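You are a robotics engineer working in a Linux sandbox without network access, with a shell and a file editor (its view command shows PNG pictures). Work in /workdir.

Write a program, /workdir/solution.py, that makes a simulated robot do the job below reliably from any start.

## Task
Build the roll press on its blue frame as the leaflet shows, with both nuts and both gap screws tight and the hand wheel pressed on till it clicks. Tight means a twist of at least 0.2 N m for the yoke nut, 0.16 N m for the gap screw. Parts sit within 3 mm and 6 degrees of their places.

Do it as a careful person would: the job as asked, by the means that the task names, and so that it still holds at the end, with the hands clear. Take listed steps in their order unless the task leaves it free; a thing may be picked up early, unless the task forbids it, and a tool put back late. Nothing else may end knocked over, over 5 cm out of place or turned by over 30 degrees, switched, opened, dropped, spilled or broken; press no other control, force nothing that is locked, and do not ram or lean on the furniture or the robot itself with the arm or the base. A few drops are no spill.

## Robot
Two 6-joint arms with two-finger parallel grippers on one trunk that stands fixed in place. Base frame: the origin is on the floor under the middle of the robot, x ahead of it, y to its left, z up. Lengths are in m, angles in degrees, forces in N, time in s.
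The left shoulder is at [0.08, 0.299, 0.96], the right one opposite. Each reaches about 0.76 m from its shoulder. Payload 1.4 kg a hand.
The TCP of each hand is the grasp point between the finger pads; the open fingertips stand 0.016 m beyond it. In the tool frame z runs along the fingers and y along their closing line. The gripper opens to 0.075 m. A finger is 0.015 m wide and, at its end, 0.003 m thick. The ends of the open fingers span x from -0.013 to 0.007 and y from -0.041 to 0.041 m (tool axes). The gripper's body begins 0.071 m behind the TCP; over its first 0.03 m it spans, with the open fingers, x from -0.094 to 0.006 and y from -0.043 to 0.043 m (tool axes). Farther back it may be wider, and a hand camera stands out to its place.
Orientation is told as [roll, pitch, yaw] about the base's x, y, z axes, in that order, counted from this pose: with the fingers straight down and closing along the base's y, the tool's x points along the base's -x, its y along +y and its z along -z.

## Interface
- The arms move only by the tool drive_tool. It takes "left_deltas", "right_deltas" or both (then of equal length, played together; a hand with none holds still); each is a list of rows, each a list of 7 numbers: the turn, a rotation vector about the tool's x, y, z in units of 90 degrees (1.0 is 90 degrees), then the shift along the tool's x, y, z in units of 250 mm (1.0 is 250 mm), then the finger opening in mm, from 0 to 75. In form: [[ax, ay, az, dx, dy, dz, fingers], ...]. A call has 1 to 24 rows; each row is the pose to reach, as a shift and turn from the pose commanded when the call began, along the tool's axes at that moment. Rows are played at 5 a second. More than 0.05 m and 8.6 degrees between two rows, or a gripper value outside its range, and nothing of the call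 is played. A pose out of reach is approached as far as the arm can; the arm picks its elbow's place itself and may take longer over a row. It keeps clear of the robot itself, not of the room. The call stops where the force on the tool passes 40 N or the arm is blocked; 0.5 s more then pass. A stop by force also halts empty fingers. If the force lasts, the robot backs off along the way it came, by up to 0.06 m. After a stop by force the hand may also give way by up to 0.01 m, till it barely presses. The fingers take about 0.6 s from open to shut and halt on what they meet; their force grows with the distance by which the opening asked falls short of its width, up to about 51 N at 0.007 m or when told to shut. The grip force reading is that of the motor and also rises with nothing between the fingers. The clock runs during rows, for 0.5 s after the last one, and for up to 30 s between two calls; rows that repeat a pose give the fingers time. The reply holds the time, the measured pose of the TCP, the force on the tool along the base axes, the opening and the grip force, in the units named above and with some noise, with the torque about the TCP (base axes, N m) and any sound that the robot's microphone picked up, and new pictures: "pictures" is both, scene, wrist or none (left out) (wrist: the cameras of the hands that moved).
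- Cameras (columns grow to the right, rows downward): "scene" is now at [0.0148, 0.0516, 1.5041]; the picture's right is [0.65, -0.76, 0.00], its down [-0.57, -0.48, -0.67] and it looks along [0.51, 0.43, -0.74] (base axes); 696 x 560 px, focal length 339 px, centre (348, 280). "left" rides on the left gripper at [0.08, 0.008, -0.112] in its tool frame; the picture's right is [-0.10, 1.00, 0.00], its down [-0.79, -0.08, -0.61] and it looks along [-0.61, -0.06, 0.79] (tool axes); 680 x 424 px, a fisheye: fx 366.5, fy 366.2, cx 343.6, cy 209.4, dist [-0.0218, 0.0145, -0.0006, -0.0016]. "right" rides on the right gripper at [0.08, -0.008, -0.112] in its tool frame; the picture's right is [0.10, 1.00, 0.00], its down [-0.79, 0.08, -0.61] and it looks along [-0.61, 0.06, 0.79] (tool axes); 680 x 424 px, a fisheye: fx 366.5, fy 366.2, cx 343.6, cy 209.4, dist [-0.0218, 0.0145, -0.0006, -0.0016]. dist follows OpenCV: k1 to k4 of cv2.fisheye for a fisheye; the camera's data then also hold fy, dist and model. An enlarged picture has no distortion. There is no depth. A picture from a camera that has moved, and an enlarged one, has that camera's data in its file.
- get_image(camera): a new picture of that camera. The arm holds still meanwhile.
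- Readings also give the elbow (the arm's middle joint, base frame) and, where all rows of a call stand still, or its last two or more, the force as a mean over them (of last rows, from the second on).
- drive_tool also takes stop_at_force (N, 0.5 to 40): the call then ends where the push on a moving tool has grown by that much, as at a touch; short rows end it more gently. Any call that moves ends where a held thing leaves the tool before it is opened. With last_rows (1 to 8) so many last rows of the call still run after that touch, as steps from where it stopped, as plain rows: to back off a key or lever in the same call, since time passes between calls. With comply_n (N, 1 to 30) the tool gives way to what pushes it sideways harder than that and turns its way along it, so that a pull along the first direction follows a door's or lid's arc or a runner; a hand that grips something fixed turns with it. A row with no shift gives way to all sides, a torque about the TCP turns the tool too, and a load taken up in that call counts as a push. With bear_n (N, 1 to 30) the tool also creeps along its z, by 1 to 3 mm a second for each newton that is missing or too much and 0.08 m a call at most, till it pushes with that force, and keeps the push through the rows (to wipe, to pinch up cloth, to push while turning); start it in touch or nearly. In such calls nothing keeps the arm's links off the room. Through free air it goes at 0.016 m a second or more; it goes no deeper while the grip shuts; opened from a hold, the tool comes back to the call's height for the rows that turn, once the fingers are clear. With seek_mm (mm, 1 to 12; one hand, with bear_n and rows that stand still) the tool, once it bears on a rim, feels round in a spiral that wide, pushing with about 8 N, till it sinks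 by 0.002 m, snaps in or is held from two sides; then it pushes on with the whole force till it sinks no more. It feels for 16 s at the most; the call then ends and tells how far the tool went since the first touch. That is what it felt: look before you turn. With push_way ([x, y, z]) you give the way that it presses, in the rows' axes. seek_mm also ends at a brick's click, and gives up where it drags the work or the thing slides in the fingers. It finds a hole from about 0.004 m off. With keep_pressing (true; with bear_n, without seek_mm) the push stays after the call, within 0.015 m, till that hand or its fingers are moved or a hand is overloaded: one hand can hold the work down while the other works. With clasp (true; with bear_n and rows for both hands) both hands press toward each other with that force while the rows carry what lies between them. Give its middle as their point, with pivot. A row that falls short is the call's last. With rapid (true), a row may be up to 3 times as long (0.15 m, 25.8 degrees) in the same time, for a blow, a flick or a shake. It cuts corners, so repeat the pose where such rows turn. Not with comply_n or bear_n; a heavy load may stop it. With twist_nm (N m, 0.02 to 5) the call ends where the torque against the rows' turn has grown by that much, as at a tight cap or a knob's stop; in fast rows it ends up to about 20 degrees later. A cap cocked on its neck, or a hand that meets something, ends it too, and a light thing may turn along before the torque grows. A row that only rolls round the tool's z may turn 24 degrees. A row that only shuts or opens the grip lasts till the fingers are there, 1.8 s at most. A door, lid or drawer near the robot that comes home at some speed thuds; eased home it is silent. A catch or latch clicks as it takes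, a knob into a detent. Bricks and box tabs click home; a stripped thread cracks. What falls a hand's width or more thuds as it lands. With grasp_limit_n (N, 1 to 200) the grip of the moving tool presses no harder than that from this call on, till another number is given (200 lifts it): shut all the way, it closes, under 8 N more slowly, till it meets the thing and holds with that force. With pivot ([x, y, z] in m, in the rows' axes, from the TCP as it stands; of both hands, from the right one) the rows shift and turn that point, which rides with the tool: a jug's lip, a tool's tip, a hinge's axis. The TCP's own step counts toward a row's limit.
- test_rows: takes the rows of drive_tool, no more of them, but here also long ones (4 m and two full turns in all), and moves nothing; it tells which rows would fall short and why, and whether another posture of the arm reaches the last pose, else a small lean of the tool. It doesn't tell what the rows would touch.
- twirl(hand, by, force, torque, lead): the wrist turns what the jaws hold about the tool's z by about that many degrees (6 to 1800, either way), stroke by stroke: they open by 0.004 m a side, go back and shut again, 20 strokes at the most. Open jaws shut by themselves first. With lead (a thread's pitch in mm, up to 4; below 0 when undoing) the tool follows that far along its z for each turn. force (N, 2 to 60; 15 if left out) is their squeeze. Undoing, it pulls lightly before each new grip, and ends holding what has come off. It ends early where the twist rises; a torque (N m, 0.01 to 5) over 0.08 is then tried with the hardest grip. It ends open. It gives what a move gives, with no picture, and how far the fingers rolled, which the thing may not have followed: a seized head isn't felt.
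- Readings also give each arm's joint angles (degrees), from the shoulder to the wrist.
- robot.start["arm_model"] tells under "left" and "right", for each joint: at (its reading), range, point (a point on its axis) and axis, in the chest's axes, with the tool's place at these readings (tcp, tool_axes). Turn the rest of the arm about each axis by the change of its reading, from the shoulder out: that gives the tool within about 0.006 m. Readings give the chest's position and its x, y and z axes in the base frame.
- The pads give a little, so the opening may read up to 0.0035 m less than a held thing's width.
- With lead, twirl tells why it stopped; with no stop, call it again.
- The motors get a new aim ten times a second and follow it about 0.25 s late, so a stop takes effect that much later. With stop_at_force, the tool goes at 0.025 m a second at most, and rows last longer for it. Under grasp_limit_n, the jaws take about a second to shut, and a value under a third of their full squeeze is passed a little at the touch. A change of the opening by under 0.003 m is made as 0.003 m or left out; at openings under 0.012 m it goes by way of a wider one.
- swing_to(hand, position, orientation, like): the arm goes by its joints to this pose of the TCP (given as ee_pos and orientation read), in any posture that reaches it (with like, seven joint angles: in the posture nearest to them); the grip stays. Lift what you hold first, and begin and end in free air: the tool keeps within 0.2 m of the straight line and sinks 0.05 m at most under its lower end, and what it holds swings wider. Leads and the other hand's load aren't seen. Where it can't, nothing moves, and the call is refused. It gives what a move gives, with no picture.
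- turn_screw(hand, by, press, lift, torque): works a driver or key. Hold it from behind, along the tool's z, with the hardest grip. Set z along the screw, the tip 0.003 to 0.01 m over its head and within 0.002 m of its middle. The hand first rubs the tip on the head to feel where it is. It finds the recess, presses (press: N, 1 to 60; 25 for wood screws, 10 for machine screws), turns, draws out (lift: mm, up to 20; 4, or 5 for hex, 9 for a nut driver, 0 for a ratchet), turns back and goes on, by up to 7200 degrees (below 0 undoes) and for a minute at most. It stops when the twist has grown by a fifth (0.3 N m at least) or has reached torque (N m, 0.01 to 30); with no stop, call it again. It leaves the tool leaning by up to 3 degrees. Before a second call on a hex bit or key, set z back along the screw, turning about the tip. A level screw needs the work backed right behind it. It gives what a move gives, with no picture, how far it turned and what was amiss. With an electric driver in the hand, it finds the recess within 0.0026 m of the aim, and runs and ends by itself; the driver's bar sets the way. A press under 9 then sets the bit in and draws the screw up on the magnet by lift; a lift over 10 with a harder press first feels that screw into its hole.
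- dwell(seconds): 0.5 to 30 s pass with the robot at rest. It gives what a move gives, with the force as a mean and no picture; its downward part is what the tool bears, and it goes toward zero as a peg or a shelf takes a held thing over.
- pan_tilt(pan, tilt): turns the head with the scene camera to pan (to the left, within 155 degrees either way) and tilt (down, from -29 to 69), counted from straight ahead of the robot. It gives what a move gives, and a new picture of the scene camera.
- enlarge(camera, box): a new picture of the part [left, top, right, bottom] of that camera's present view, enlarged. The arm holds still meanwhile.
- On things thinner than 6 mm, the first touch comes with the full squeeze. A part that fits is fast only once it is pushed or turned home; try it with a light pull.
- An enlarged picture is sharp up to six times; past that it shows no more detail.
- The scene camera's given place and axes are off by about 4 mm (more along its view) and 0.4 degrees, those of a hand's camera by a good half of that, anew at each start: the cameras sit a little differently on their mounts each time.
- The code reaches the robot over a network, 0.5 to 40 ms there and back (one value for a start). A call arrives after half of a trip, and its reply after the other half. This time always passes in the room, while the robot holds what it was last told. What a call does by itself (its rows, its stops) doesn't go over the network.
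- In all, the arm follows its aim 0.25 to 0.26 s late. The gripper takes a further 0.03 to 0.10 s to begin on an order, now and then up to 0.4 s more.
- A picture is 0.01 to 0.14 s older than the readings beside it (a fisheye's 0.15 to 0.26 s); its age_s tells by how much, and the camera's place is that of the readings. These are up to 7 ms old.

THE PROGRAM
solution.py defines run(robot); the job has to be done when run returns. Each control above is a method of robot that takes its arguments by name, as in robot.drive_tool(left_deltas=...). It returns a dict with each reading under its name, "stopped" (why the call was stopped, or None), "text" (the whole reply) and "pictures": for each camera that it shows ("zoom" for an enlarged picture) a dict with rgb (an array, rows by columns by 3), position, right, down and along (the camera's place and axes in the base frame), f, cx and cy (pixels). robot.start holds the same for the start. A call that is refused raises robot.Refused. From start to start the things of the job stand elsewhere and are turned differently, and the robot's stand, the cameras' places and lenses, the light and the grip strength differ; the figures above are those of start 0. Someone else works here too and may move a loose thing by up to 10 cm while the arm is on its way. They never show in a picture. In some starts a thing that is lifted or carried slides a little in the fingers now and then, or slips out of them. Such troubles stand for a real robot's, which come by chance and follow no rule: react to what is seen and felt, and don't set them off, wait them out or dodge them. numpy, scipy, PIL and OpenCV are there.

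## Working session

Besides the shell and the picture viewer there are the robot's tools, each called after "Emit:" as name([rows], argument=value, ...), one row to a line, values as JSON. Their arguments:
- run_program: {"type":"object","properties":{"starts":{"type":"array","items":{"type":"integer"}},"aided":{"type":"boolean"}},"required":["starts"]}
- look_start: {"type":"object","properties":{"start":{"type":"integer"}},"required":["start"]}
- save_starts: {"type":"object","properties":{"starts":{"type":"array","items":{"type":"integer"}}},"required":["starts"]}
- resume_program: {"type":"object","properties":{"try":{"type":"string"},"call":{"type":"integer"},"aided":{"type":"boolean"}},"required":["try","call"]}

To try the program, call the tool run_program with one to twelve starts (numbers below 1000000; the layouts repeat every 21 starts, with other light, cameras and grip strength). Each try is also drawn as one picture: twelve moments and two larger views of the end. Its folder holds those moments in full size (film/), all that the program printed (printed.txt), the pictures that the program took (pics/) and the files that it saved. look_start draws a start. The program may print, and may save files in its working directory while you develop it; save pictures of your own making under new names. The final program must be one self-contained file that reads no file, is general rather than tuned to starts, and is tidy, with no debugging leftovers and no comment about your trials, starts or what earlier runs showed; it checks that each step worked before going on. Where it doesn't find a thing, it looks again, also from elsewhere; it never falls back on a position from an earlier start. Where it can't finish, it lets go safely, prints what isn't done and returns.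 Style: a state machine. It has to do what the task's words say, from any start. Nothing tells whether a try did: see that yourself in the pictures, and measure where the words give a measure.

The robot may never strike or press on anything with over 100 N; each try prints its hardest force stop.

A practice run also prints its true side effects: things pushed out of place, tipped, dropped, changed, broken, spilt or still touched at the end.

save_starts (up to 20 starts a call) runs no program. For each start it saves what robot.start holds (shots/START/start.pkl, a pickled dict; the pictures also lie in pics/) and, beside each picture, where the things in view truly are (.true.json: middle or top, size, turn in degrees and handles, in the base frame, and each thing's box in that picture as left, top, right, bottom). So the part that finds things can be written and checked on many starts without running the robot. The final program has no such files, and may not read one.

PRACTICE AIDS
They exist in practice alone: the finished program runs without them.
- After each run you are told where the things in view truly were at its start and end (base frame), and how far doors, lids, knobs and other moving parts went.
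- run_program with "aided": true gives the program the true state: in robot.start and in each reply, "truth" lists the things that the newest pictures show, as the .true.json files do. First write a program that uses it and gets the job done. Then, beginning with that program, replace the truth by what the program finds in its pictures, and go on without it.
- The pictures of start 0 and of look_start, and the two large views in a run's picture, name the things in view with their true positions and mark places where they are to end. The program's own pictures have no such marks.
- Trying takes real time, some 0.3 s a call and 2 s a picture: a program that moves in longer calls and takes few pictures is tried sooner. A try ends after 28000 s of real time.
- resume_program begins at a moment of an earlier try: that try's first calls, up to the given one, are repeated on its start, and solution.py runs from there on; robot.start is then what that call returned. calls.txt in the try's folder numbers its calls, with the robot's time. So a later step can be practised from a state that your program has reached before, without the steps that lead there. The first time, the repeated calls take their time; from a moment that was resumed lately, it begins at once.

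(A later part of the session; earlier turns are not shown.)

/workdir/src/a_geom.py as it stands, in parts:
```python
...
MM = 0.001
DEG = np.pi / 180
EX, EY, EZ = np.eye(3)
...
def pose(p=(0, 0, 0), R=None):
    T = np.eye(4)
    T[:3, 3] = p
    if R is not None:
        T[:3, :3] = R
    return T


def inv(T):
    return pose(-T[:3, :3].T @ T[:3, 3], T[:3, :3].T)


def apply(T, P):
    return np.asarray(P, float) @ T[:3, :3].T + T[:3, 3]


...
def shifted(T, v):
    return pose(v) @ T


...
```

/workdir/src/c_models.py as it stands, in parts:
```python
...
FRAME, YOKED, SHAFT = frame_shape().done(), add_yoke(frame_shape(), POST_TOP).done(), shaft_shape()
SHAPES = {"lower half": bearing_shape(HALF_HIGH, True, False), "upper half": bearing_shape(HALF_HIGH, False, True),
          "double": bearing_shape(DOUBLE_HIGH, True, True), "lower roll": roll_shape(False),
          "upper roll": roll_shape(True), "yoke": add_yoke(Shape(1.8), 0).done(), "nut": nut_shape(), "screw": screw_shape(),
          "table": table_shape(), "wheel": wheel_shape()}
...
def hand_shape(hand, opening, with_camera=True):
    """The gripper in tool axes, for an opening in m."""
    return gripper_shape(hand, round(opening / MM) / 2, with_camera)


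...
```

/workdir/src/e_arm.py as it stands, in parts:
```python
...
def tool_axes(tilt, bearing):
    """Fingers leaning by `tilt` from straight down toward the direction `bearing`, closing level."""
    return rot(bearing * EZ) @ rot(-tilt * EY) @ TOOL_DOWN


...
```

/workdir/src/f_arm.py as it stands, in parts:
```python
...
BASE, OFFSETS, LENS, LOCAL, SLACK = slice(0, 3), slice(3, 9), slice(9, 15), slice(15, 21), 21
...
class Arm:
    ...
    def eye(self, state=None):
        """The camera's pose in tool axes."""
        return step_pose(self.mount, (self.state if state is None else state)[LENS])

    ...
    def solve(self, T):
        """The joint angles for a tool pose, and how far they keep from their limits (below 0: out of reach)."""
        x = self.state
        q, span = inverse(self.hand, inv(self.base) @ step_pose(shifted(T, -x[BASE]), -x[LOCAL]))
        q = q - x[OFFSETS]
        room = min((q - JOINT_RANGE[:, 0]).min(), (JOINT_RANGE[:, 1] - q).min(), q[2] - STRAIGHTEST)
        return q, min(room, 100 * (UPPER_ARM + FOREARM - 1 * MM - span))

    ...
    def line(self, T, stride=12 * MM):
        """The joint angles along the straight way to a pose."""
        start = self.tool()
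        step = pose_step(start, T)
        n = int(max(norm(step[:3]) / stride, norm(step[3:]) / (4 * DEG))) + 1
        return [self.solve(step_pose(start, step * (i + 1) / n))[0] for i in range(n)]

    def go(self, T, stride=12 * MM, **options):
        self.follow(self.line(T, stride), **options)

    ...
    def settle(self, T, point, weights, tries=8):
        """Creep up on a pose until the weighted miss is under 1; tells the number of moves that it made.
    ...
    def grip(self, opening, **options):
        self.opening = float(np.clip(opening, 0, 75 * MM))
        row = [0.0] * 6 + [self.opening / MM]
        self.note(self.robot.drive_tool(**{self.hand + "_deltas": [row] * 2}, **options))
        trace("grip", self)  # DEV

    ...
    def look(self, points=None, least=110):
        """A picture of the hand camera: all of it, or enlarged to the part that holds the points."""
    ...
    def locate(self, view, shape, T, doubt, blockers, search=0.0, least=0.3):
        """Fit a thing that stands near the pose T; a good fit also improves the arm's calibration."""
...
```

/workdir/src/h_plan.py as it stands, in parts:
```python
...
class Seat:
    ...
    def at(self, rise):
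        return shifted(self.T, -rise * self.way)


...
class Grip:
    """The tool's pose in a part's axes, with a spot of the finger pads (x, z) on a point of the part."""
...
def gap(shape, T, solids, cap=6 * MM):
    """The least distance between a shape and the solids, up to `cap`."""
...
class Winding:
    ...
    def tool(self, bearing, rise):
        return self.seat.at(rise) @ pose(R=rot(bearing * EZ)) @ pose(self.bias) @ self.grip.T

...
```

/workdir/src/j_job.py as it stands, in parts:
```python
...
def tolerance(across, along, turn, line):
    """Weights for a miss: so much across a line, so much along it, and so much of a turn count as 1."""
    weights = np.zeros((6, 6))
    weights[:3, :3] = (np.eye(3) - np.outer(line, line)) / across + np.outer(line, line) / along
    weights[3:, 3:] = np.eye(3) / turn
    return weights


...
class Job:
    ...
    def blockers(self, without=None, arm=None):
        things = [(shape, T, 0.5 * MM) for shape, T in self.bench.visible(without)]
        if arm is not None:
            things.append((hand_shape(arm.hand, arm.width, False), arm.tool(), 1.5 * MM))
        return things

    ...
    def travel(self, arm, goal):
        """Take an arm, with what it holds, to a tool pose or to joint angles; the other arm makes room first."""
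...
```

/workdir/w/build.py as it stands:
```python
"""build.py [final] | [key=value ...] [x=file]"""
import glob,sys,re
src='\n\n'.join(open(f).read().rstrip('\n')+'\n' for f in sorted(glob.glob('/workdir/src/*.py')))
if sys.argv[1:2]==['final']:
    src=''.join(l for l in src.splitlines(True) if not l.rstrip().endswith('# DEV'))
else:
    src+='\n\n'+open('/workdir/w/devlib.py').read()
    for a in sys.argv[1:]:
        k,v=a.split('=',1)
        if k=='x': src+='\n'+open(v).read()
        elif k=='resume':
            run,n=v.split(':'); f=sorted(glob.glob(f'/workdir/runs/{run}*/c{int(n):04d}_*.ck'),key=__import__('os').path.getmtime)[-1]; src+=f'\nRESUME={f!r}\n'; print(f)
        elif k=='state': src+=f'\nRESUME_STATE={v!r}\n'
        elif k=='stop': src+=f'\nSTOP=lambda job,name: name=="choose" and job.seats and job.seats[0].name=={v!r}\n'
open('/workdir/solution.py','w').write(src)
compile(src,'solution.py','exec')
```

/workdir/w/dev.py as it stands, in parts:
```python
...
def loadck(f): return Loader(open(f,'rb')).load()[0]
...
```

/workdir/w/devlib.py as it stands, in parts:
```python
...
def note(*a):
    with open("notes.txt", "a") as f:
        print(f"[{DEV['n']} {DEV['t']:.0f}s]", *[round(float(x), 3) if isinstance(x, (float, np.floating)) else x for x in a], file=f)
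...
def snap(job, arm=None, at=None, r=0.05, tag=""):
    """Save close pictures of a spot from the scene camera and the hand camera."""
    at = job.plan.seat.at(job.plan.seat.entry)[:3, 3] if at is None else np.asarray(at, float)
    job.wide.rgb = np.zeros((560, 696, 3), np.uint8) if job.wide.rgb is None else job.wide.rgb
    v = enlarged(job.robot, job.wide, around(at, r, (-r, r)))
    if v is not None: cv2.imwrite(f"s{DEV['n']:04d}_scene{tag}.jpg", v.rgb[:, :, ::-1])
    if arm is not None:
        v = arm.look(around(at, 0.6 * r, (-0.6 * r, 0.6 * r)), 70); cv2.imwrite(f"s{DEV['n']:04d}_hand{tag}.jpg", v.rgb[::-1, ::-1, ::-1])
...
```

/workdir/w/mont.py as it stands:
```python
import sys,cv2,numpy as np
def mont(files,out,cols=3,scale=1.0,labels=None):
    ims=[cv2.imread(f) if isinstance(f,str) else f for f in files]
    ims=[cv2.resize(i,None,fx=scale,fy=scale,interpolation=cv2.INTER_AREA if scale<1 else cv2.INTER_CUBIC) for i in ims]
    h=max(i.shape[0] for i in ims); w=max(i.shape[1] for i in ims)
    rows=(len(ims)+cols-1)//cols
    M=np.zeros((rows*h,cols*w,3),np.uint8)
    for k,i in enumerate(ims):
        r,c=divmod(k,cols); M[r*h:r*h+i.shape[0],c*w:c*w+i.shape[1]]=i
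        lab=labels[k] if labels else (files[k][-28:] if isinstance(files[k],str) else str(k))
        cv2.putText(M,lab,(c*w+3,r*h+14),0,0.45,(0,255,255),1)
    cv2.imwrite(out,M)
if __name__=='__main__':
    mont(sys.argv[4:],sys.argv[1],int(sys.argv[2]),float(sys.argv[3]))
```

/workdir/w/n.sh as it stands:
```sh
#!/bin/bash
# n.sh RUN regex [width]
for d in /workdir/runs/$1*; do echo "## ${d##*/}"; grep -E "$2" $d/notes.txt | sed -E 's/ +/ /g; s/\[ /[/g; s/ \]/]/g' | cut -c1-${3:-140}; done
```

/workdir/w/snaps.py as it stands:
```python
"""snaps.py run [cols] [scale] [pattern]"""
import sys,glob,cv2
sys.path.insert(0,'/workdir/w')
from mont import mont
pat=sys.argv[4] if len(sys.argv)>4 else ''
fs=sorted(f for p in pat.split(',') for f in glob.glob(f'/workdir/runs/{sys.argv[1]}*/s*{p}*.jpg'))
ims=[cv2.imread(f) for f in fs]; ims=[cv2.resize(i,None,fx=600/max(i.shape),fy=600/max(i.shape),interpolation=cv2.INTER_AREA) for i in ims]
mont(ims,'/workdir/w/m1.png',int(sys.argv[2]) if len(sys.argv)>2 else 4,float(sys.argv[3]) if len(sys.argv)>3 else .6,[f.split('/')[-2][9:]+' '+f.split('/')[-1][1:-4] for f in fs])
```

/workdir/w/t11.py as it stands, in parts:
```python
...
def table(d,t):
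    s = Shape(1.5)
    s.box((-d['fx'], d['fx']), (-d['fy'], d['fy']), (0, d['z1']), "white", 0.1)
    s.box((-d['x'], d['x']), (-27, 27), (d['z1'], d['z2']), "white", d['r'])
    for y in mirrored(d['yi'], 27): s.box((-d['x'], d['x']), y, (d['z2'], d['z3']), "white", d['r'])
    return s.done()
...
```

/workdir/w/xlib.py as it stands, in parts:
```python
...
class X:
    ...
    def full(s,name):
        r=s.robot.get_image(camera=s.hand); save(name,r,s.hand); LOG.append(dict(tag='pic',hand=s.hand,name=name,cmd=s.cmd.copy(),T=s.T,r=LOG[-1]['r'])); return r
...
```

View /workdir/w/m1.png

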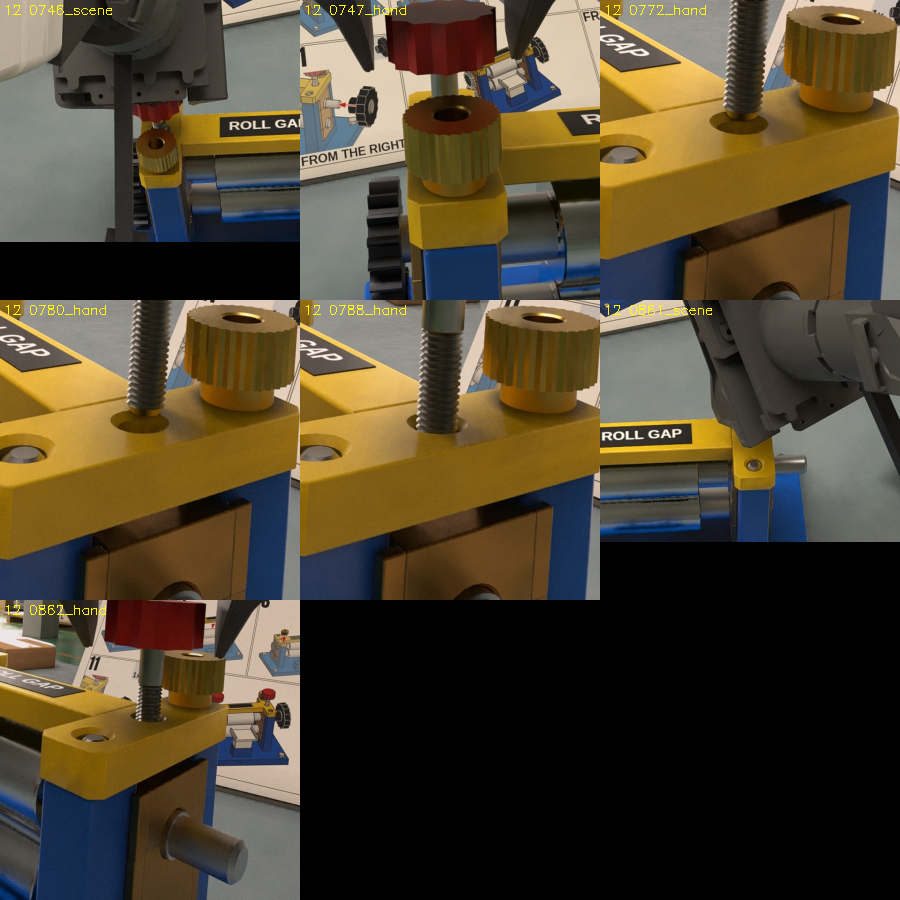

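View /workdir/w/leaf.png

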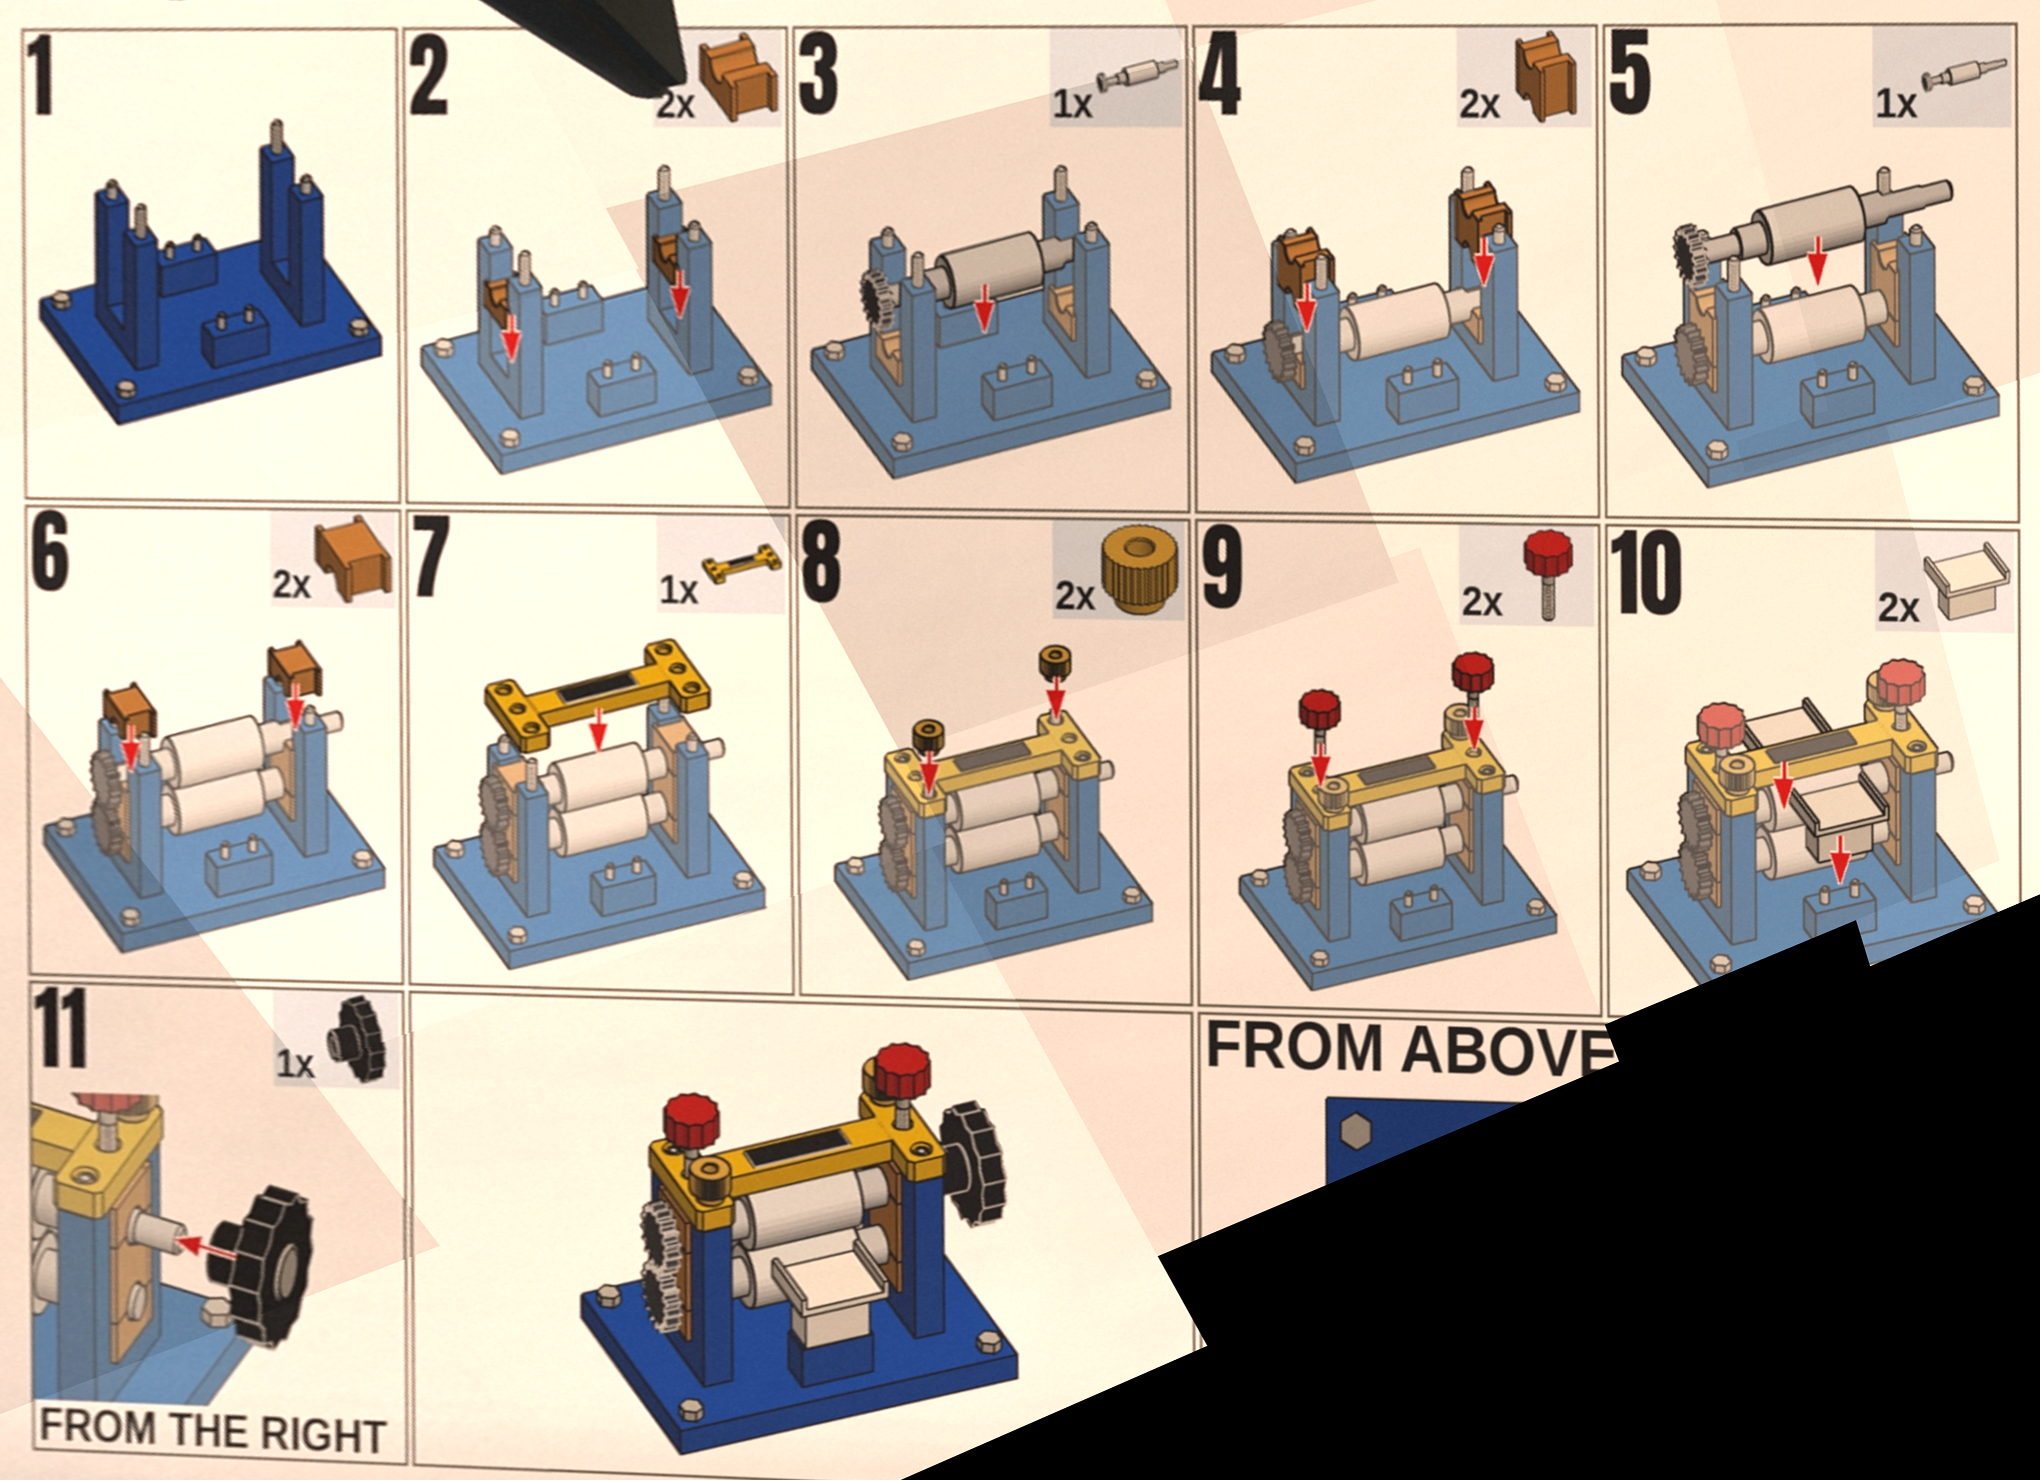

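```bash
cd /workdir; export OMP_NUM_THREADS=1
cat > w/t40.py <<'E'
exec(open('/workdir/w/dev.py').read())
job=loadck('/workdir/runs/032_start12/c0863_choose.ck')
seat=job.seats[0]
for arm in job.arms:
    print(arm.hand, arm.state[BASE]/MM, arm.state[OFFSETS]/DEG)
press=job.bench.press
names=['frame']+[ [k for k,v in SHAPES.items() if v is s][0] for s,T in press[1:]]
for dx in (0,10):
  for arm in job.arms:
    arm.state[BASE][0]-=dx*MM
    for (x,z,pad) in ((0,32,(0,8)),(10,33,(2,11)),(17,34,(3,12))):
        for tilt in range(30,70,2):
            g=Grip((x,0,z),0,tilt,54,0,pad)
            T=seat.at(6*MM)@g.T
            q,room=arm.solve(T)
            if room>-10*DEG and room<14*DEG:
                h=hand_shape(arm.hand,58*MM)
                gs={}
                for n,s in zip(names,press):
                    d=gap(h,T,[s],10*MM)/MM
                    if d<8: gs[n]=min(round(d,1),gs.get(n,99))
                print(dx,arm.hand,x,z,tilt,round(room/DEG,1),np.round(q/DEG),gs)
    arm.state[BASE][0]+=dx*MM
E
python3 w/t40.py
```

```text
left [-3.51 -4.31 -0.13] [ 0.01 -0.03 -0.04 -0.91  0.1  -2.91]
right [-14.94  -4.28   8.28] [-0.18  1.14 -0.38 -3.34 -0.32  0.48]
0 left 0 32 42 -3.9 [ 30.  77.  25.  42. 109.  26.] {'frame': np.float64(-1.5), 'double': np.float64(6.5), 'upper roll': np.float64(2.8), 'upper half': np.float64(-2.7), 'yoke': np.float64(-5.5), 'nut': np.float64(-5.0), 'screw': np.float64(2.5)}
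0 left 0 32 44 7.2 [ 30.  72.  36.  34. 110.  26.] {'frame': np.float64(-1.5), 'double': np.float64(6.5), 'upper roll': np.float64(1.4), 'upper half': np.float64(-2.8), 'yoke': np.float64(-5.7), 'nut': np.float64(-4.3), 'screw': np.float64(1.8)}
0 left 10 33 44 -7.4 [ 30.  78.  21.  41. 110.  25.] {'frame': np.float64(-0.8), 'upper half': np.float64(0.6), 'yoke': np.float64(-4.7), 'nut': np.float64(-5.6), 'screw': np.float64(2.3)}
0 left 10 33 46 5.7 [ 30.  72.  34.  32. 111.  25.] {'frame': np.float64(-1.2), 'upper half': np.float64(-1.0), 'yoke': np.float64(-5.7), 'nut': np.float64(-5.6), 'screw': np.float64(2.5)}
0 left 10 33 48 13.1 [ 31.  69.  42.  26. 112.  24.] {'frame': np.float64(-2.1), 'upper roll': np.float64(7.5), 'upper half': np.float64(-2.6), 'yoke': np.float64(-5.6), 'nut': np.float64(-5.6), 'screw': np.float64(2.4)}
0 left 17 34 46 -4.5 [ 30.  77.  24.  38. 111.  25.] {'frame': np.float64(-0.8), 'upper half': np.float64(4.4), 'yoke': np.float64(-5.9), 'nut': np.float64(-5.4), 'screw': np.float64(4.7)}
0 left 17 34 48 6.8 [ 30.  72.  36.  29. 112.  24.] {'frame': np.float64(-1.2), 'upper half': np.float64(3.0), 'yoke': np.float64(-5.7), 'nut': np.float64(-5.0), 'screw': np.float64(3.5)}
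0 left 17 34 50 13.9 [ 30.  69.  43.  23. 113.  23.] {'frame': np.float64(-2.7), 'upper half': np.float64(1.5), 'yoke': np.float64(-5.6), 'nut': np.float64(-5.4), 'screw': np.float64(2.9)}
0 right 0 32 48 -3.4 [ 32.  78.  25.  36. 114.  23.] {'frame': np.float64(-1.5), 'double': np.float64(4.6), 'upper roll': np.float64(-1.6), 'upper half': np.float64(-2.9), 'yoke': np.float64(-6.0), 'nut': np.float64(-4.2), 'screw': np.float64(0.1)}
0 right 0 32 50 6.9 [ 33.  73.  36.  28. 115.  22.] {'frame': np.float64(-1.4), 'double': np.float64(4.1), 'upper roll': np.float64(-2.9), 'upper half': np.float64(-3.0), 'yoke': np.float64(-6.0), 'nut': np.float64(-5.4), 'screw': np.float64(-0.9)}
0 right 0 32 52 13.5 [ 33.  71.  42.  23. 116.  21.] {'frame': np.float64(-1.3), 'double': np.float64(3.7), 'upper roll': np.float64(-4.2), 'upper half': np.float64(-4.6), 'yoke': np.float64(-6.0), 'nut': np.float64(-5.6), 'screw': np.float64(-1.2)}
0 right 10 33 50 -6.7 [ 32.  80.  22.  36. 114.  22.] {'frame': np.float64(-2.2), 'upper roll': np.float64(5.7), 'upper half': np.float64(-3.0), 'yoke': np.float64(-5.5), 'nut': np.float64(-5.6), 'screw': np.float64(2.3)}
0 right 10 33 52 5.3 [ 33.  74.  34.  27. 115.  21.] {'frame': np.float64(-2.3), 'double': np.float64(7.1), 'upper roll': np.float64(3.9), 'upper half': np.float64(-3.1), 'yoke': np.float64(-5.9), 'nut': np.float64(-5.2), 'screw': np.float64(2.3)}
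0 right 10 33 54 12.3 [ 33.  72.  41.  21. 116.  20.] {'frame': np.float64(-2.3), 'double': np.float64(6.0), 'upper roll': np.float64(2.2), 'upper half': np.float64(-3.1), 'yoke': np.float64(-6.0), 'nut': np.float64(-4.5), 'screw': np.float64(1.1)}
0 right 17 34 52 -4.7 [ 32.  79.  24.  32. 115.  21.] {'frame': np.float64(-3.0), 'upper half': np.float64(0.2), 'yoke': np.float64(-5.2), 'nut': np.float64(-5.6), 'screw': np.float64(2.5)}
0 right 17 34 54 6.1 [ 32.  74.  35.  24. 116.  20.] {'frame': np.float64(-3.0), 'upper roll': np.float64(7.7), 'upper half': np.float64(-0.3), 'yoke': np.float64(-5.7), 'nut': np.float64(-5.6), 'screw': np.float64(2.4)}
0 right 17 34 56 12.7 [ 33.  72.  41.  18. 117.  19.] {'frame': np.float64(-3.0), 'upper roll': np.float64(6.1), 'upper half': np.float64(-0.8), 'yoke': np.float64(-5.9), 'nut': np.float64(-5.6), 'screw': np.float64(2.4)}
10 left 0 32 44 -7.1 [ 30.  79.  22.  41. 110.  25.] {'frame': np.float64(-1.5), 'double': np.float64(6.5), 'upper roll': np.float64(1.4), 'upper half': np.float64(-2.8), 'yoke': np.float64(-5.7), 'nut': np.float64(-4.3), 'screw': np.float64(1.8)}
10 left 0 32 46 5.6 [ 30.  73.  34.  32. 111.  25.] {'frame': np.float64(-1.5), 'double': np.float64(5.6), 'upper roll': np.float64(-0.1), 'upper half': np.float64(-2.8), 'yoke': np.float64(-6.0), 'nut': np.float64(-4.0), 'screw': np.float64(0.8)}
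10 left 0 32 48 13.0 [ 30.  70.  42.  26. 112.  24.] {'frame': np.float64(-1.5), 'double': np.float64(4.6), 'upper roll': np.float64(-1.6), 'upper half': np.float64(-2.9), 'yoke': np.float64(-6.0), 'nut': np.float64(-4.2), 'screw': np.float64(0.1)}
10 left 10 33 48 3.9 [ 30.  74.  33.  31. 112.  24.] {'frame': np.float64(-2.1), 'upper roll': np.float64(7.5), 'upper half': np.float64(-2.6), 'yoke': np.float64(-5.6), 'nut': np.float64(-5.6), 'screw': np.float64(2.4)}
10 left 10 33 50 11.7 [ 30.  71.  41.  24. 113.  23.] {'frame': np.float64(-2.2), 'upper roll': np.float64(5.7), 'upper half': np.float64(-3.0), 'yoke': np.float64(-5.5), 'nut': np.float64(-5.6), 'screw': np.float64(2.3)}
10 left 17 34 48 -8.4 [ 30.  80.  20.  37. 111.  24.] {'frame': np.float64(-1.2), 'upper half': np.float64(3.0), 'yoke': np.float64(-5.7), 'nut': np.float64(-5.0), 'screw': np.float64(3.5)}
10 left 17 34 50 5.0 [ 30.  74.  34.  28. 112.  23.] {'frame': np.float64(-2.7), 'upper half': np.float64(1.5), 'yoke': np.float64(-5.6), 'nut': np.float64(-5.4), 'screw': np.float64(2.9)}
10 left 17 34 52 12.4 [ 30.  71.  41.  21. 113.  22.] {'frame': np.float64(-3.0), 'upper half': np.float64(0.2), 'yoke': np.float64(-5.2), 'nut': np.float64(-5.6), 'screw': np.float64(2.5)}
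10 right 0 32 50 -8.3 [ 32.  81.  21.  36. 114.  22.] {'frame': np.float64(-1.4), 'double': np.float64(4.1), 'upper roll': np.float64(-2.9), 'upper half': np.float64(-3.0), 'yoke': np.float64(-6.0), 'nut': np.float64(-5.4), 'screw': np.float64(-0.9)}
10 right 0 32 52 4.6 [ 33.  75.  33.  27. 115.  21.] {'frame': np.float64(-1.3), 'double': np.float64(3.7), 'upper roll': np.float64(-4.2), 'upper half': np.float64(-4.6), 'yoke': np.float64(-6.0), 'nut': np.float64(-5.6), 'screw': np.float64(-1.2)}
10 right 0 32 54 11.6 [ 33.  72.  40.  21. 116.  20.] {'frame': np.float64(-1.1), 'double': np.float64(3.1), 'upper roll': np.float64(-4.4), 'upper half': np.float64(-4.5), 'yoke': np.float64(-6.0), 'nut': np.float64(-5.6), 'screw': np.float64(-1.4)}
10 right 10 33 54 2.7 [ 32.  76.  31.  25. 116.  20.] {'frame': np.float64(-2.3), 'double': np.float64(6.0), 'upper roll': np.float64(2.2), 'upper half': np.float64(-3.1), 'yoke': np.float64(-6.0), 'nut': np.float64(-4.5), 'screw': np.float64(1.1)}
10 right 10 33 56 10.2 [ 33.  73.  39.  19. 117.  19.] {'frame': np.float64(-2.2), 'double': np.float64(4.9), 'upper roll': np.float64(0.4), 'upper half': np.float64(-3.5), 'yoke': np.float64(-5.3), 'nut': np.float64(-4.6), 'screw': np.float64(0.3)}
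10 right 17 34 56 3.3 [ 32.  76.  32.  23. 116.  19.] {'frame': np.float64(-3.0), 'upper roll': np.float64(6.1), 'upper half': np.float64(-0.8), 'yoke': np.float64(-5.9), 'nut': np.float64(-5.6), 'screw': np.float64(2.4)}
10 right 17 34 58 10.4 [ 32.  74.  39.  16. 117.  18.] {'frame': np.float64(-3.0), 'upper roll': np.float64(4.1), 'upper half': np.float64(-2.7), 'yoke': np.float64(-5.9), 'nut': np.float64(-5.6), 'screw': np.float64(2.4)}
```

```bash
cd /workdir; export OMP_NUM_THREADS=1; ls w/*.png | head -50; cat > w/ortho.py <<'E'
def ortho(items,axes,lo,hi,s=3):
    im=np.full((int((hi[1]-lo[1])*s),int((hi[0]-lo[0])*s),3),255,np.uint8)
    for v in range(int(lo[0]//20*20),int(hi[0]),20): cv2.line(im,(int((v-lo[0])*s),0),(int((v-lo[0])*s),2000),(235,235,235)); cv2.putText(im,str(v),(int((v-lo[0])*s),10),0,.35,(0,0,0))
    for v in range(int(lo[1]//20*20),int(hi[1]),20): cv2.line(im,(0,int((hi[1]-v)*s)),(2000,int((hi[1]-v)*s)),(235,235,235)); cv2.putText(im,str(v),(0,int((hi[1]-v)*s)),0,.35,(0,0,0))
    for sh,T,col in items:
        for c in sh.corners:
            P=apply(T,c)/MM@np.array(axes,float).T
            u=np.c_[(P[:,0]-lo[0])*s,(hi[1]-P[:,1])*s].astype(np.float32)
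            cv2.polylines(im,[np.rint(cv2.convexHull(u)).astype(np.int32)],True,col,1,cv2.LINE_AA)
    return im
E
cat > w/t41.py <<'E'
exec(open('/workdir/w/dev.py').read()); exec(open('/workdir/w/ortho.py').read())
job=loadck('/workdir/runs/032_start12/c0863_choose.ck')
seat=job.seats[0]
g=Grip((17,0,34),0,48,54,0,(3,12)); T=seat.at(6*MM)@g.T
items=[(s,P,(160,80,0)) for s,P in job.bench.press]+[(SHAPES['table'],seat.at(6*MM),(0,160,0)),(hand_shape('left',58*MM),T,(0,0,220))]
a=ortho(items,[EX,EZ],(-140,0),(100,280),3); b=ortho(items,[EY,-T[:3,0]],(-110,0),(110,280),3)
cv2.imwrite('w/m1.png',np.hstack([a,b]))
E
python3 w/t41.py
```

```text
w/leaf.png
w/leaf_full.png
w/m1.png
w/m2.png
```

View /workdir/w/m1.png

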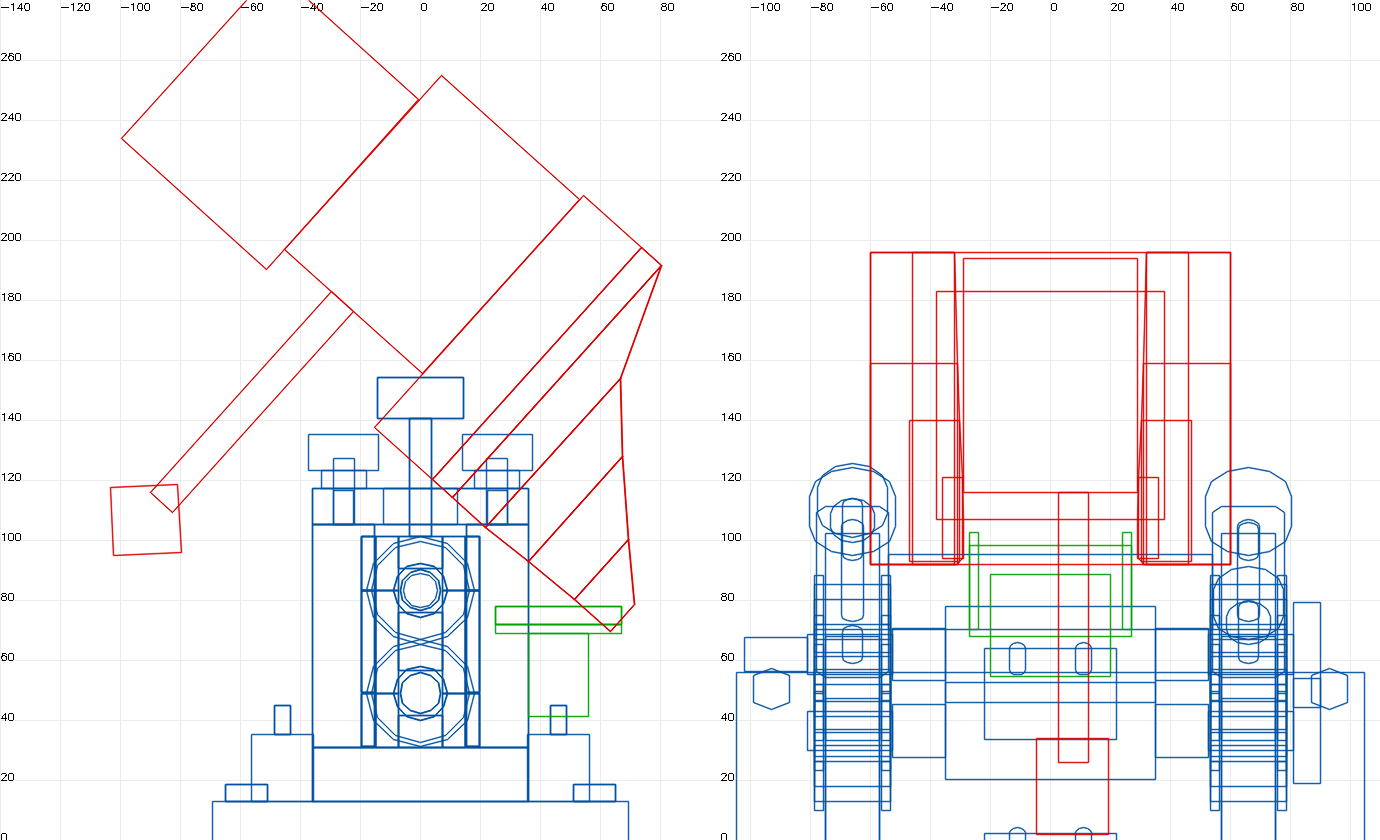

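```bash
cd /workdir; export OMP_NUM_THREADS=1; cat > w/x41.py <<'E'
def EXPERIMENT(job):
    arm=job.arms[0]
    corner=np.array([12.2,0,117.5])*MM
    def at(x,z,tilt=46,point=corner):
        return pose(point,tool_axes(tilt*DEG,0))@pose((-x*MM,0,-z*MM))
    def see(search=3*MM):
        view=arm.look()
        others=[b for b in job.blockers(arm=arm)[1:] if b[0] is not SHAPES['yoke']]
        return arm.locate(view,YOKED,np.eye(4),np.zeros((6,6)),others,search)
    def where(point=corner): return apply(inv(arm.tool()),point)/MM
    arm.opening=20*MM
    job.travel(arm,at(45,-45))
    see(8*MM)
    for opening in (20,):
        arm.grip(opening*MM)
        for z in (-5,-20,-35,-50,-60,-75):
            arm.go(at(18,z)); see()
            T=at(16,z); arm.settle(T,corner,tolerance(1*MM,1*MM,1*DEG,EZ),3)
            a=where()
            arm.go(at(-4,z),stride=4*MM,free=False); b=where(); f=arm.force.copy(); see()
            note('FACE',opening,z,a,b,where(),f)
            if z==-50: snap(job,arm,corner,0.05)
            arm.go(at(18,z))
    knob=np.array([0,0,148])*MM
    for x,z in ((3,-15),(3,-30),(3,-45),(3,-58),(3,-72),(-10,-30),(-10,-45),(-10,-58)):
        arm.grip(20*MM)
        T=at(x,z,point=knob); arm.go(T); see(); arm.settle(T,knob,tolerance(1*MM,1*MM,1*DEG,EZ),3)
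        ws=[]
        for o in range(36,76,6):
            arm.grip(o*MM); ws.append((o,round(arm.width/MM,1)))
            if arm.width<(o-3)*MM: break
        note('APEX',x,z,where(knob),ws[-3:],arm.force)
        if z in (-45,-58) and x==3: snap(job,None,knob,0.07)
    arm.grip(20*MM)
    arm.go(shifted(arm.tool(),40*MM*EZ))
E
python3 w/build.py resume=032_start12:863 x=w/x41.py
```

```text
/workdir/runs/032_start12/c0863_choose.ck
```

Emit:
resume_program(try="032_start12", call=863)

```text
start 12: the program ran to its end; ended at 1774 s after 150 calls; force stops 0; side effects: none; picture: runs/033_start12/film.png
truly, at the start (base frame, m): 
truly, at the end (base frame, m): lower roll middle [0.59, 0.015, 0.789], turned 180.0 degrees; long-ended upper roll middle [0.59, 0.005, 0.824], turned 0.0 degrees; press yoke middle [0.59, 0.01, 0.852], turned -91.0 degrees; half bearing middle [0.59, -0.056, 0.781], turned -90.0 degrees; double bearing middle [0.59, -0.056, 0.807], turned -90.0 degrees; half bearing middle [0.59, 0.076, 0.833], turned -90.0 degrees; feed table middle [0.638, -0.191, 0.758], turned -127.0 degrees; half bearing middle [0.59, 0.076, 0.781], turned -90.0 degrees; double bearing middle [0.59, 0.076, 0.807], turned -90.0 degrees; half bearing middle [0.59, -0.056, 0.833], turned -90.0 degrees; feed table middle [0.743, -0.317, 0.758], turned -66.0 degrees; yoke nut middle [0.616, -0.056, 0.867], turned 2.0 degrees; gap screw middle [0.589, -0.056, 0.87], turned -70.0 degrees; yoke nut middle [0.564, 0.076, 0.867], turned -41.0 degrees; gap screw middle [0.591, 0.076, 0.87], turned -60.0 degrees; hand wheel middle [0.458, -0.196, 0.776], turned 15.0 degrees
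```

```bash
cd /workdir; w/n.sh 033 "FACE|APEX|STOP|TEXT|Error|line" 200; w/n.sh 033 "locate" 100 | head -12; python3 w/snaps.py 033 2 0.9
```

```text
## 033_start12
[876 1600s] FACE 20 -5 [12.23 -0.87 -6.36] [5.32 0.77 -5.2] [6.62 -3.03 -7.08] [-0.1 1. -0.]
[884 1610s] FACE 20 -20 [17.22 0.37 -19.38] [6. 0.26 -19.49] [6.66 -1.87 -20.54] [1. -0.8 1.2]
[892 1620s] FACE 20 -35 [11.38 -1.68 -37.03] [6.29 -0.96 -33.8] [6.93 -3.57 -35.22] [2.2 -0.59 0.9]
[900 1630s] FACE 20 -50 [8.91 -1.91 -52.63] [6.92 -0.56 -48.96] [6.98 -3.89 -51.33] [2. -0.19 0.5]
[910 1638s] FACE 20 -60 [14.01 -1.12 -60.68] [4.72 -0.29 -58.41] [5.32 -0.55 -58.01] [2.3 -0.99 1.]
[918 1648s] FACE 20 -75 [5.93 -2.87 -78.11] [5.04 -1.48 -70.44] [5.27 -4.46 -74.46] [-0.7 1. 0.9]
[932 1665s] APEX 3 -15 [5.6 0.95 -13.52] [(60, 60.5), (66, 66.7), (72, 72.5)] [1.11 -0.78 0.3]
[945 1684s] APEX 3 -30 [2.26 -1.02 -29.15] [(60, 60.1), (66, 65.9), (72, 67.5)] [-1.83 1.14 0.97]
[956 1701s] APEX 3 -45 [3.51 0.23 -44.89] [(48, 47.6), (54, 53.0), (60, 54.2)] [-1.1 0.67 -1.02]
[967 1712s] APEX 3 -58 [1.01 0.09 -59.41] [(42, 42.1), (48, 48.0), (54, 50.7)] [-0.31 0.01 -0.23]
[977 1727s] APEX 3 -72 [3.94 0.3 -71.65] [(48, 47.6), (54, 53.8), (60, 55.0)] [2.87 -2.43 -0.01]
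[990 1742s] APEX -10 -30 [-7.44 0.93 -29.6] [(60, 60.1), (66, 65.9), (72, 69.0)] [-0.6 -0.07 0.66]
[1001 1759s] APEX -10 -45 [-6.99 0.8 -45.33] [(48, 48.4), (54, 53.8), (60, 55.0)] [0.74 -0.34 0.03]
[1011 1770s] APEX -10 -58 [-6.88 0.81 -57.64] [(42, 41.7), (48, 48.0), (54, 50.7)] [0.05 0.08 0.74]
## 033_start12
[868 1591s] locate 0.53 [0.97 2.07 0.4 -0.04 -0.02 0.14] chi 1.4
[871 1594s] locate 0.56 [0.97 0.52 0.53 0. 0. 0.04] chi 0.9
[876 1600s] locate 0.56 [-2.49 -3.74 0.5 0.03 0.03 -0.33] chi 6.2
[879 1604s] locate 0.53 [-0.31 -0.54 0.31 0.01 0.01 -0.05] chi 0.2
[884 1610s] locate 0.48 [-1.29 -2.21 0.3 -0.04 0. -0.18] chi 1.9
[892 1620s] locate 0.63 [-1.55 -2.88 0.56 -0.13 -0. -0.19] chi 3.0
[895 1623s] locate 0.44 [-0.28 0.95 -1.65 0.02 -0.01 0.05] chi 3.0
[900 1630s] locate 0.42 [-1.93 -3.4 1.69 -0.03 0.03 -0.26] chi 6.9
[905 1632s] locate 0.41 [-0.5 -0.74 4.01 -0.08 0.09 -0.05] chi 17.8
[910 1638s] locate 0.35 [-0.13 -0.29 -0.74 -0.01 -0.01 -0.01] chi 0.8
[918 1648s] locate 0.35 [-3.38 -2.82 2.85 0.04 0.05 -0.22] chi 14.1
```

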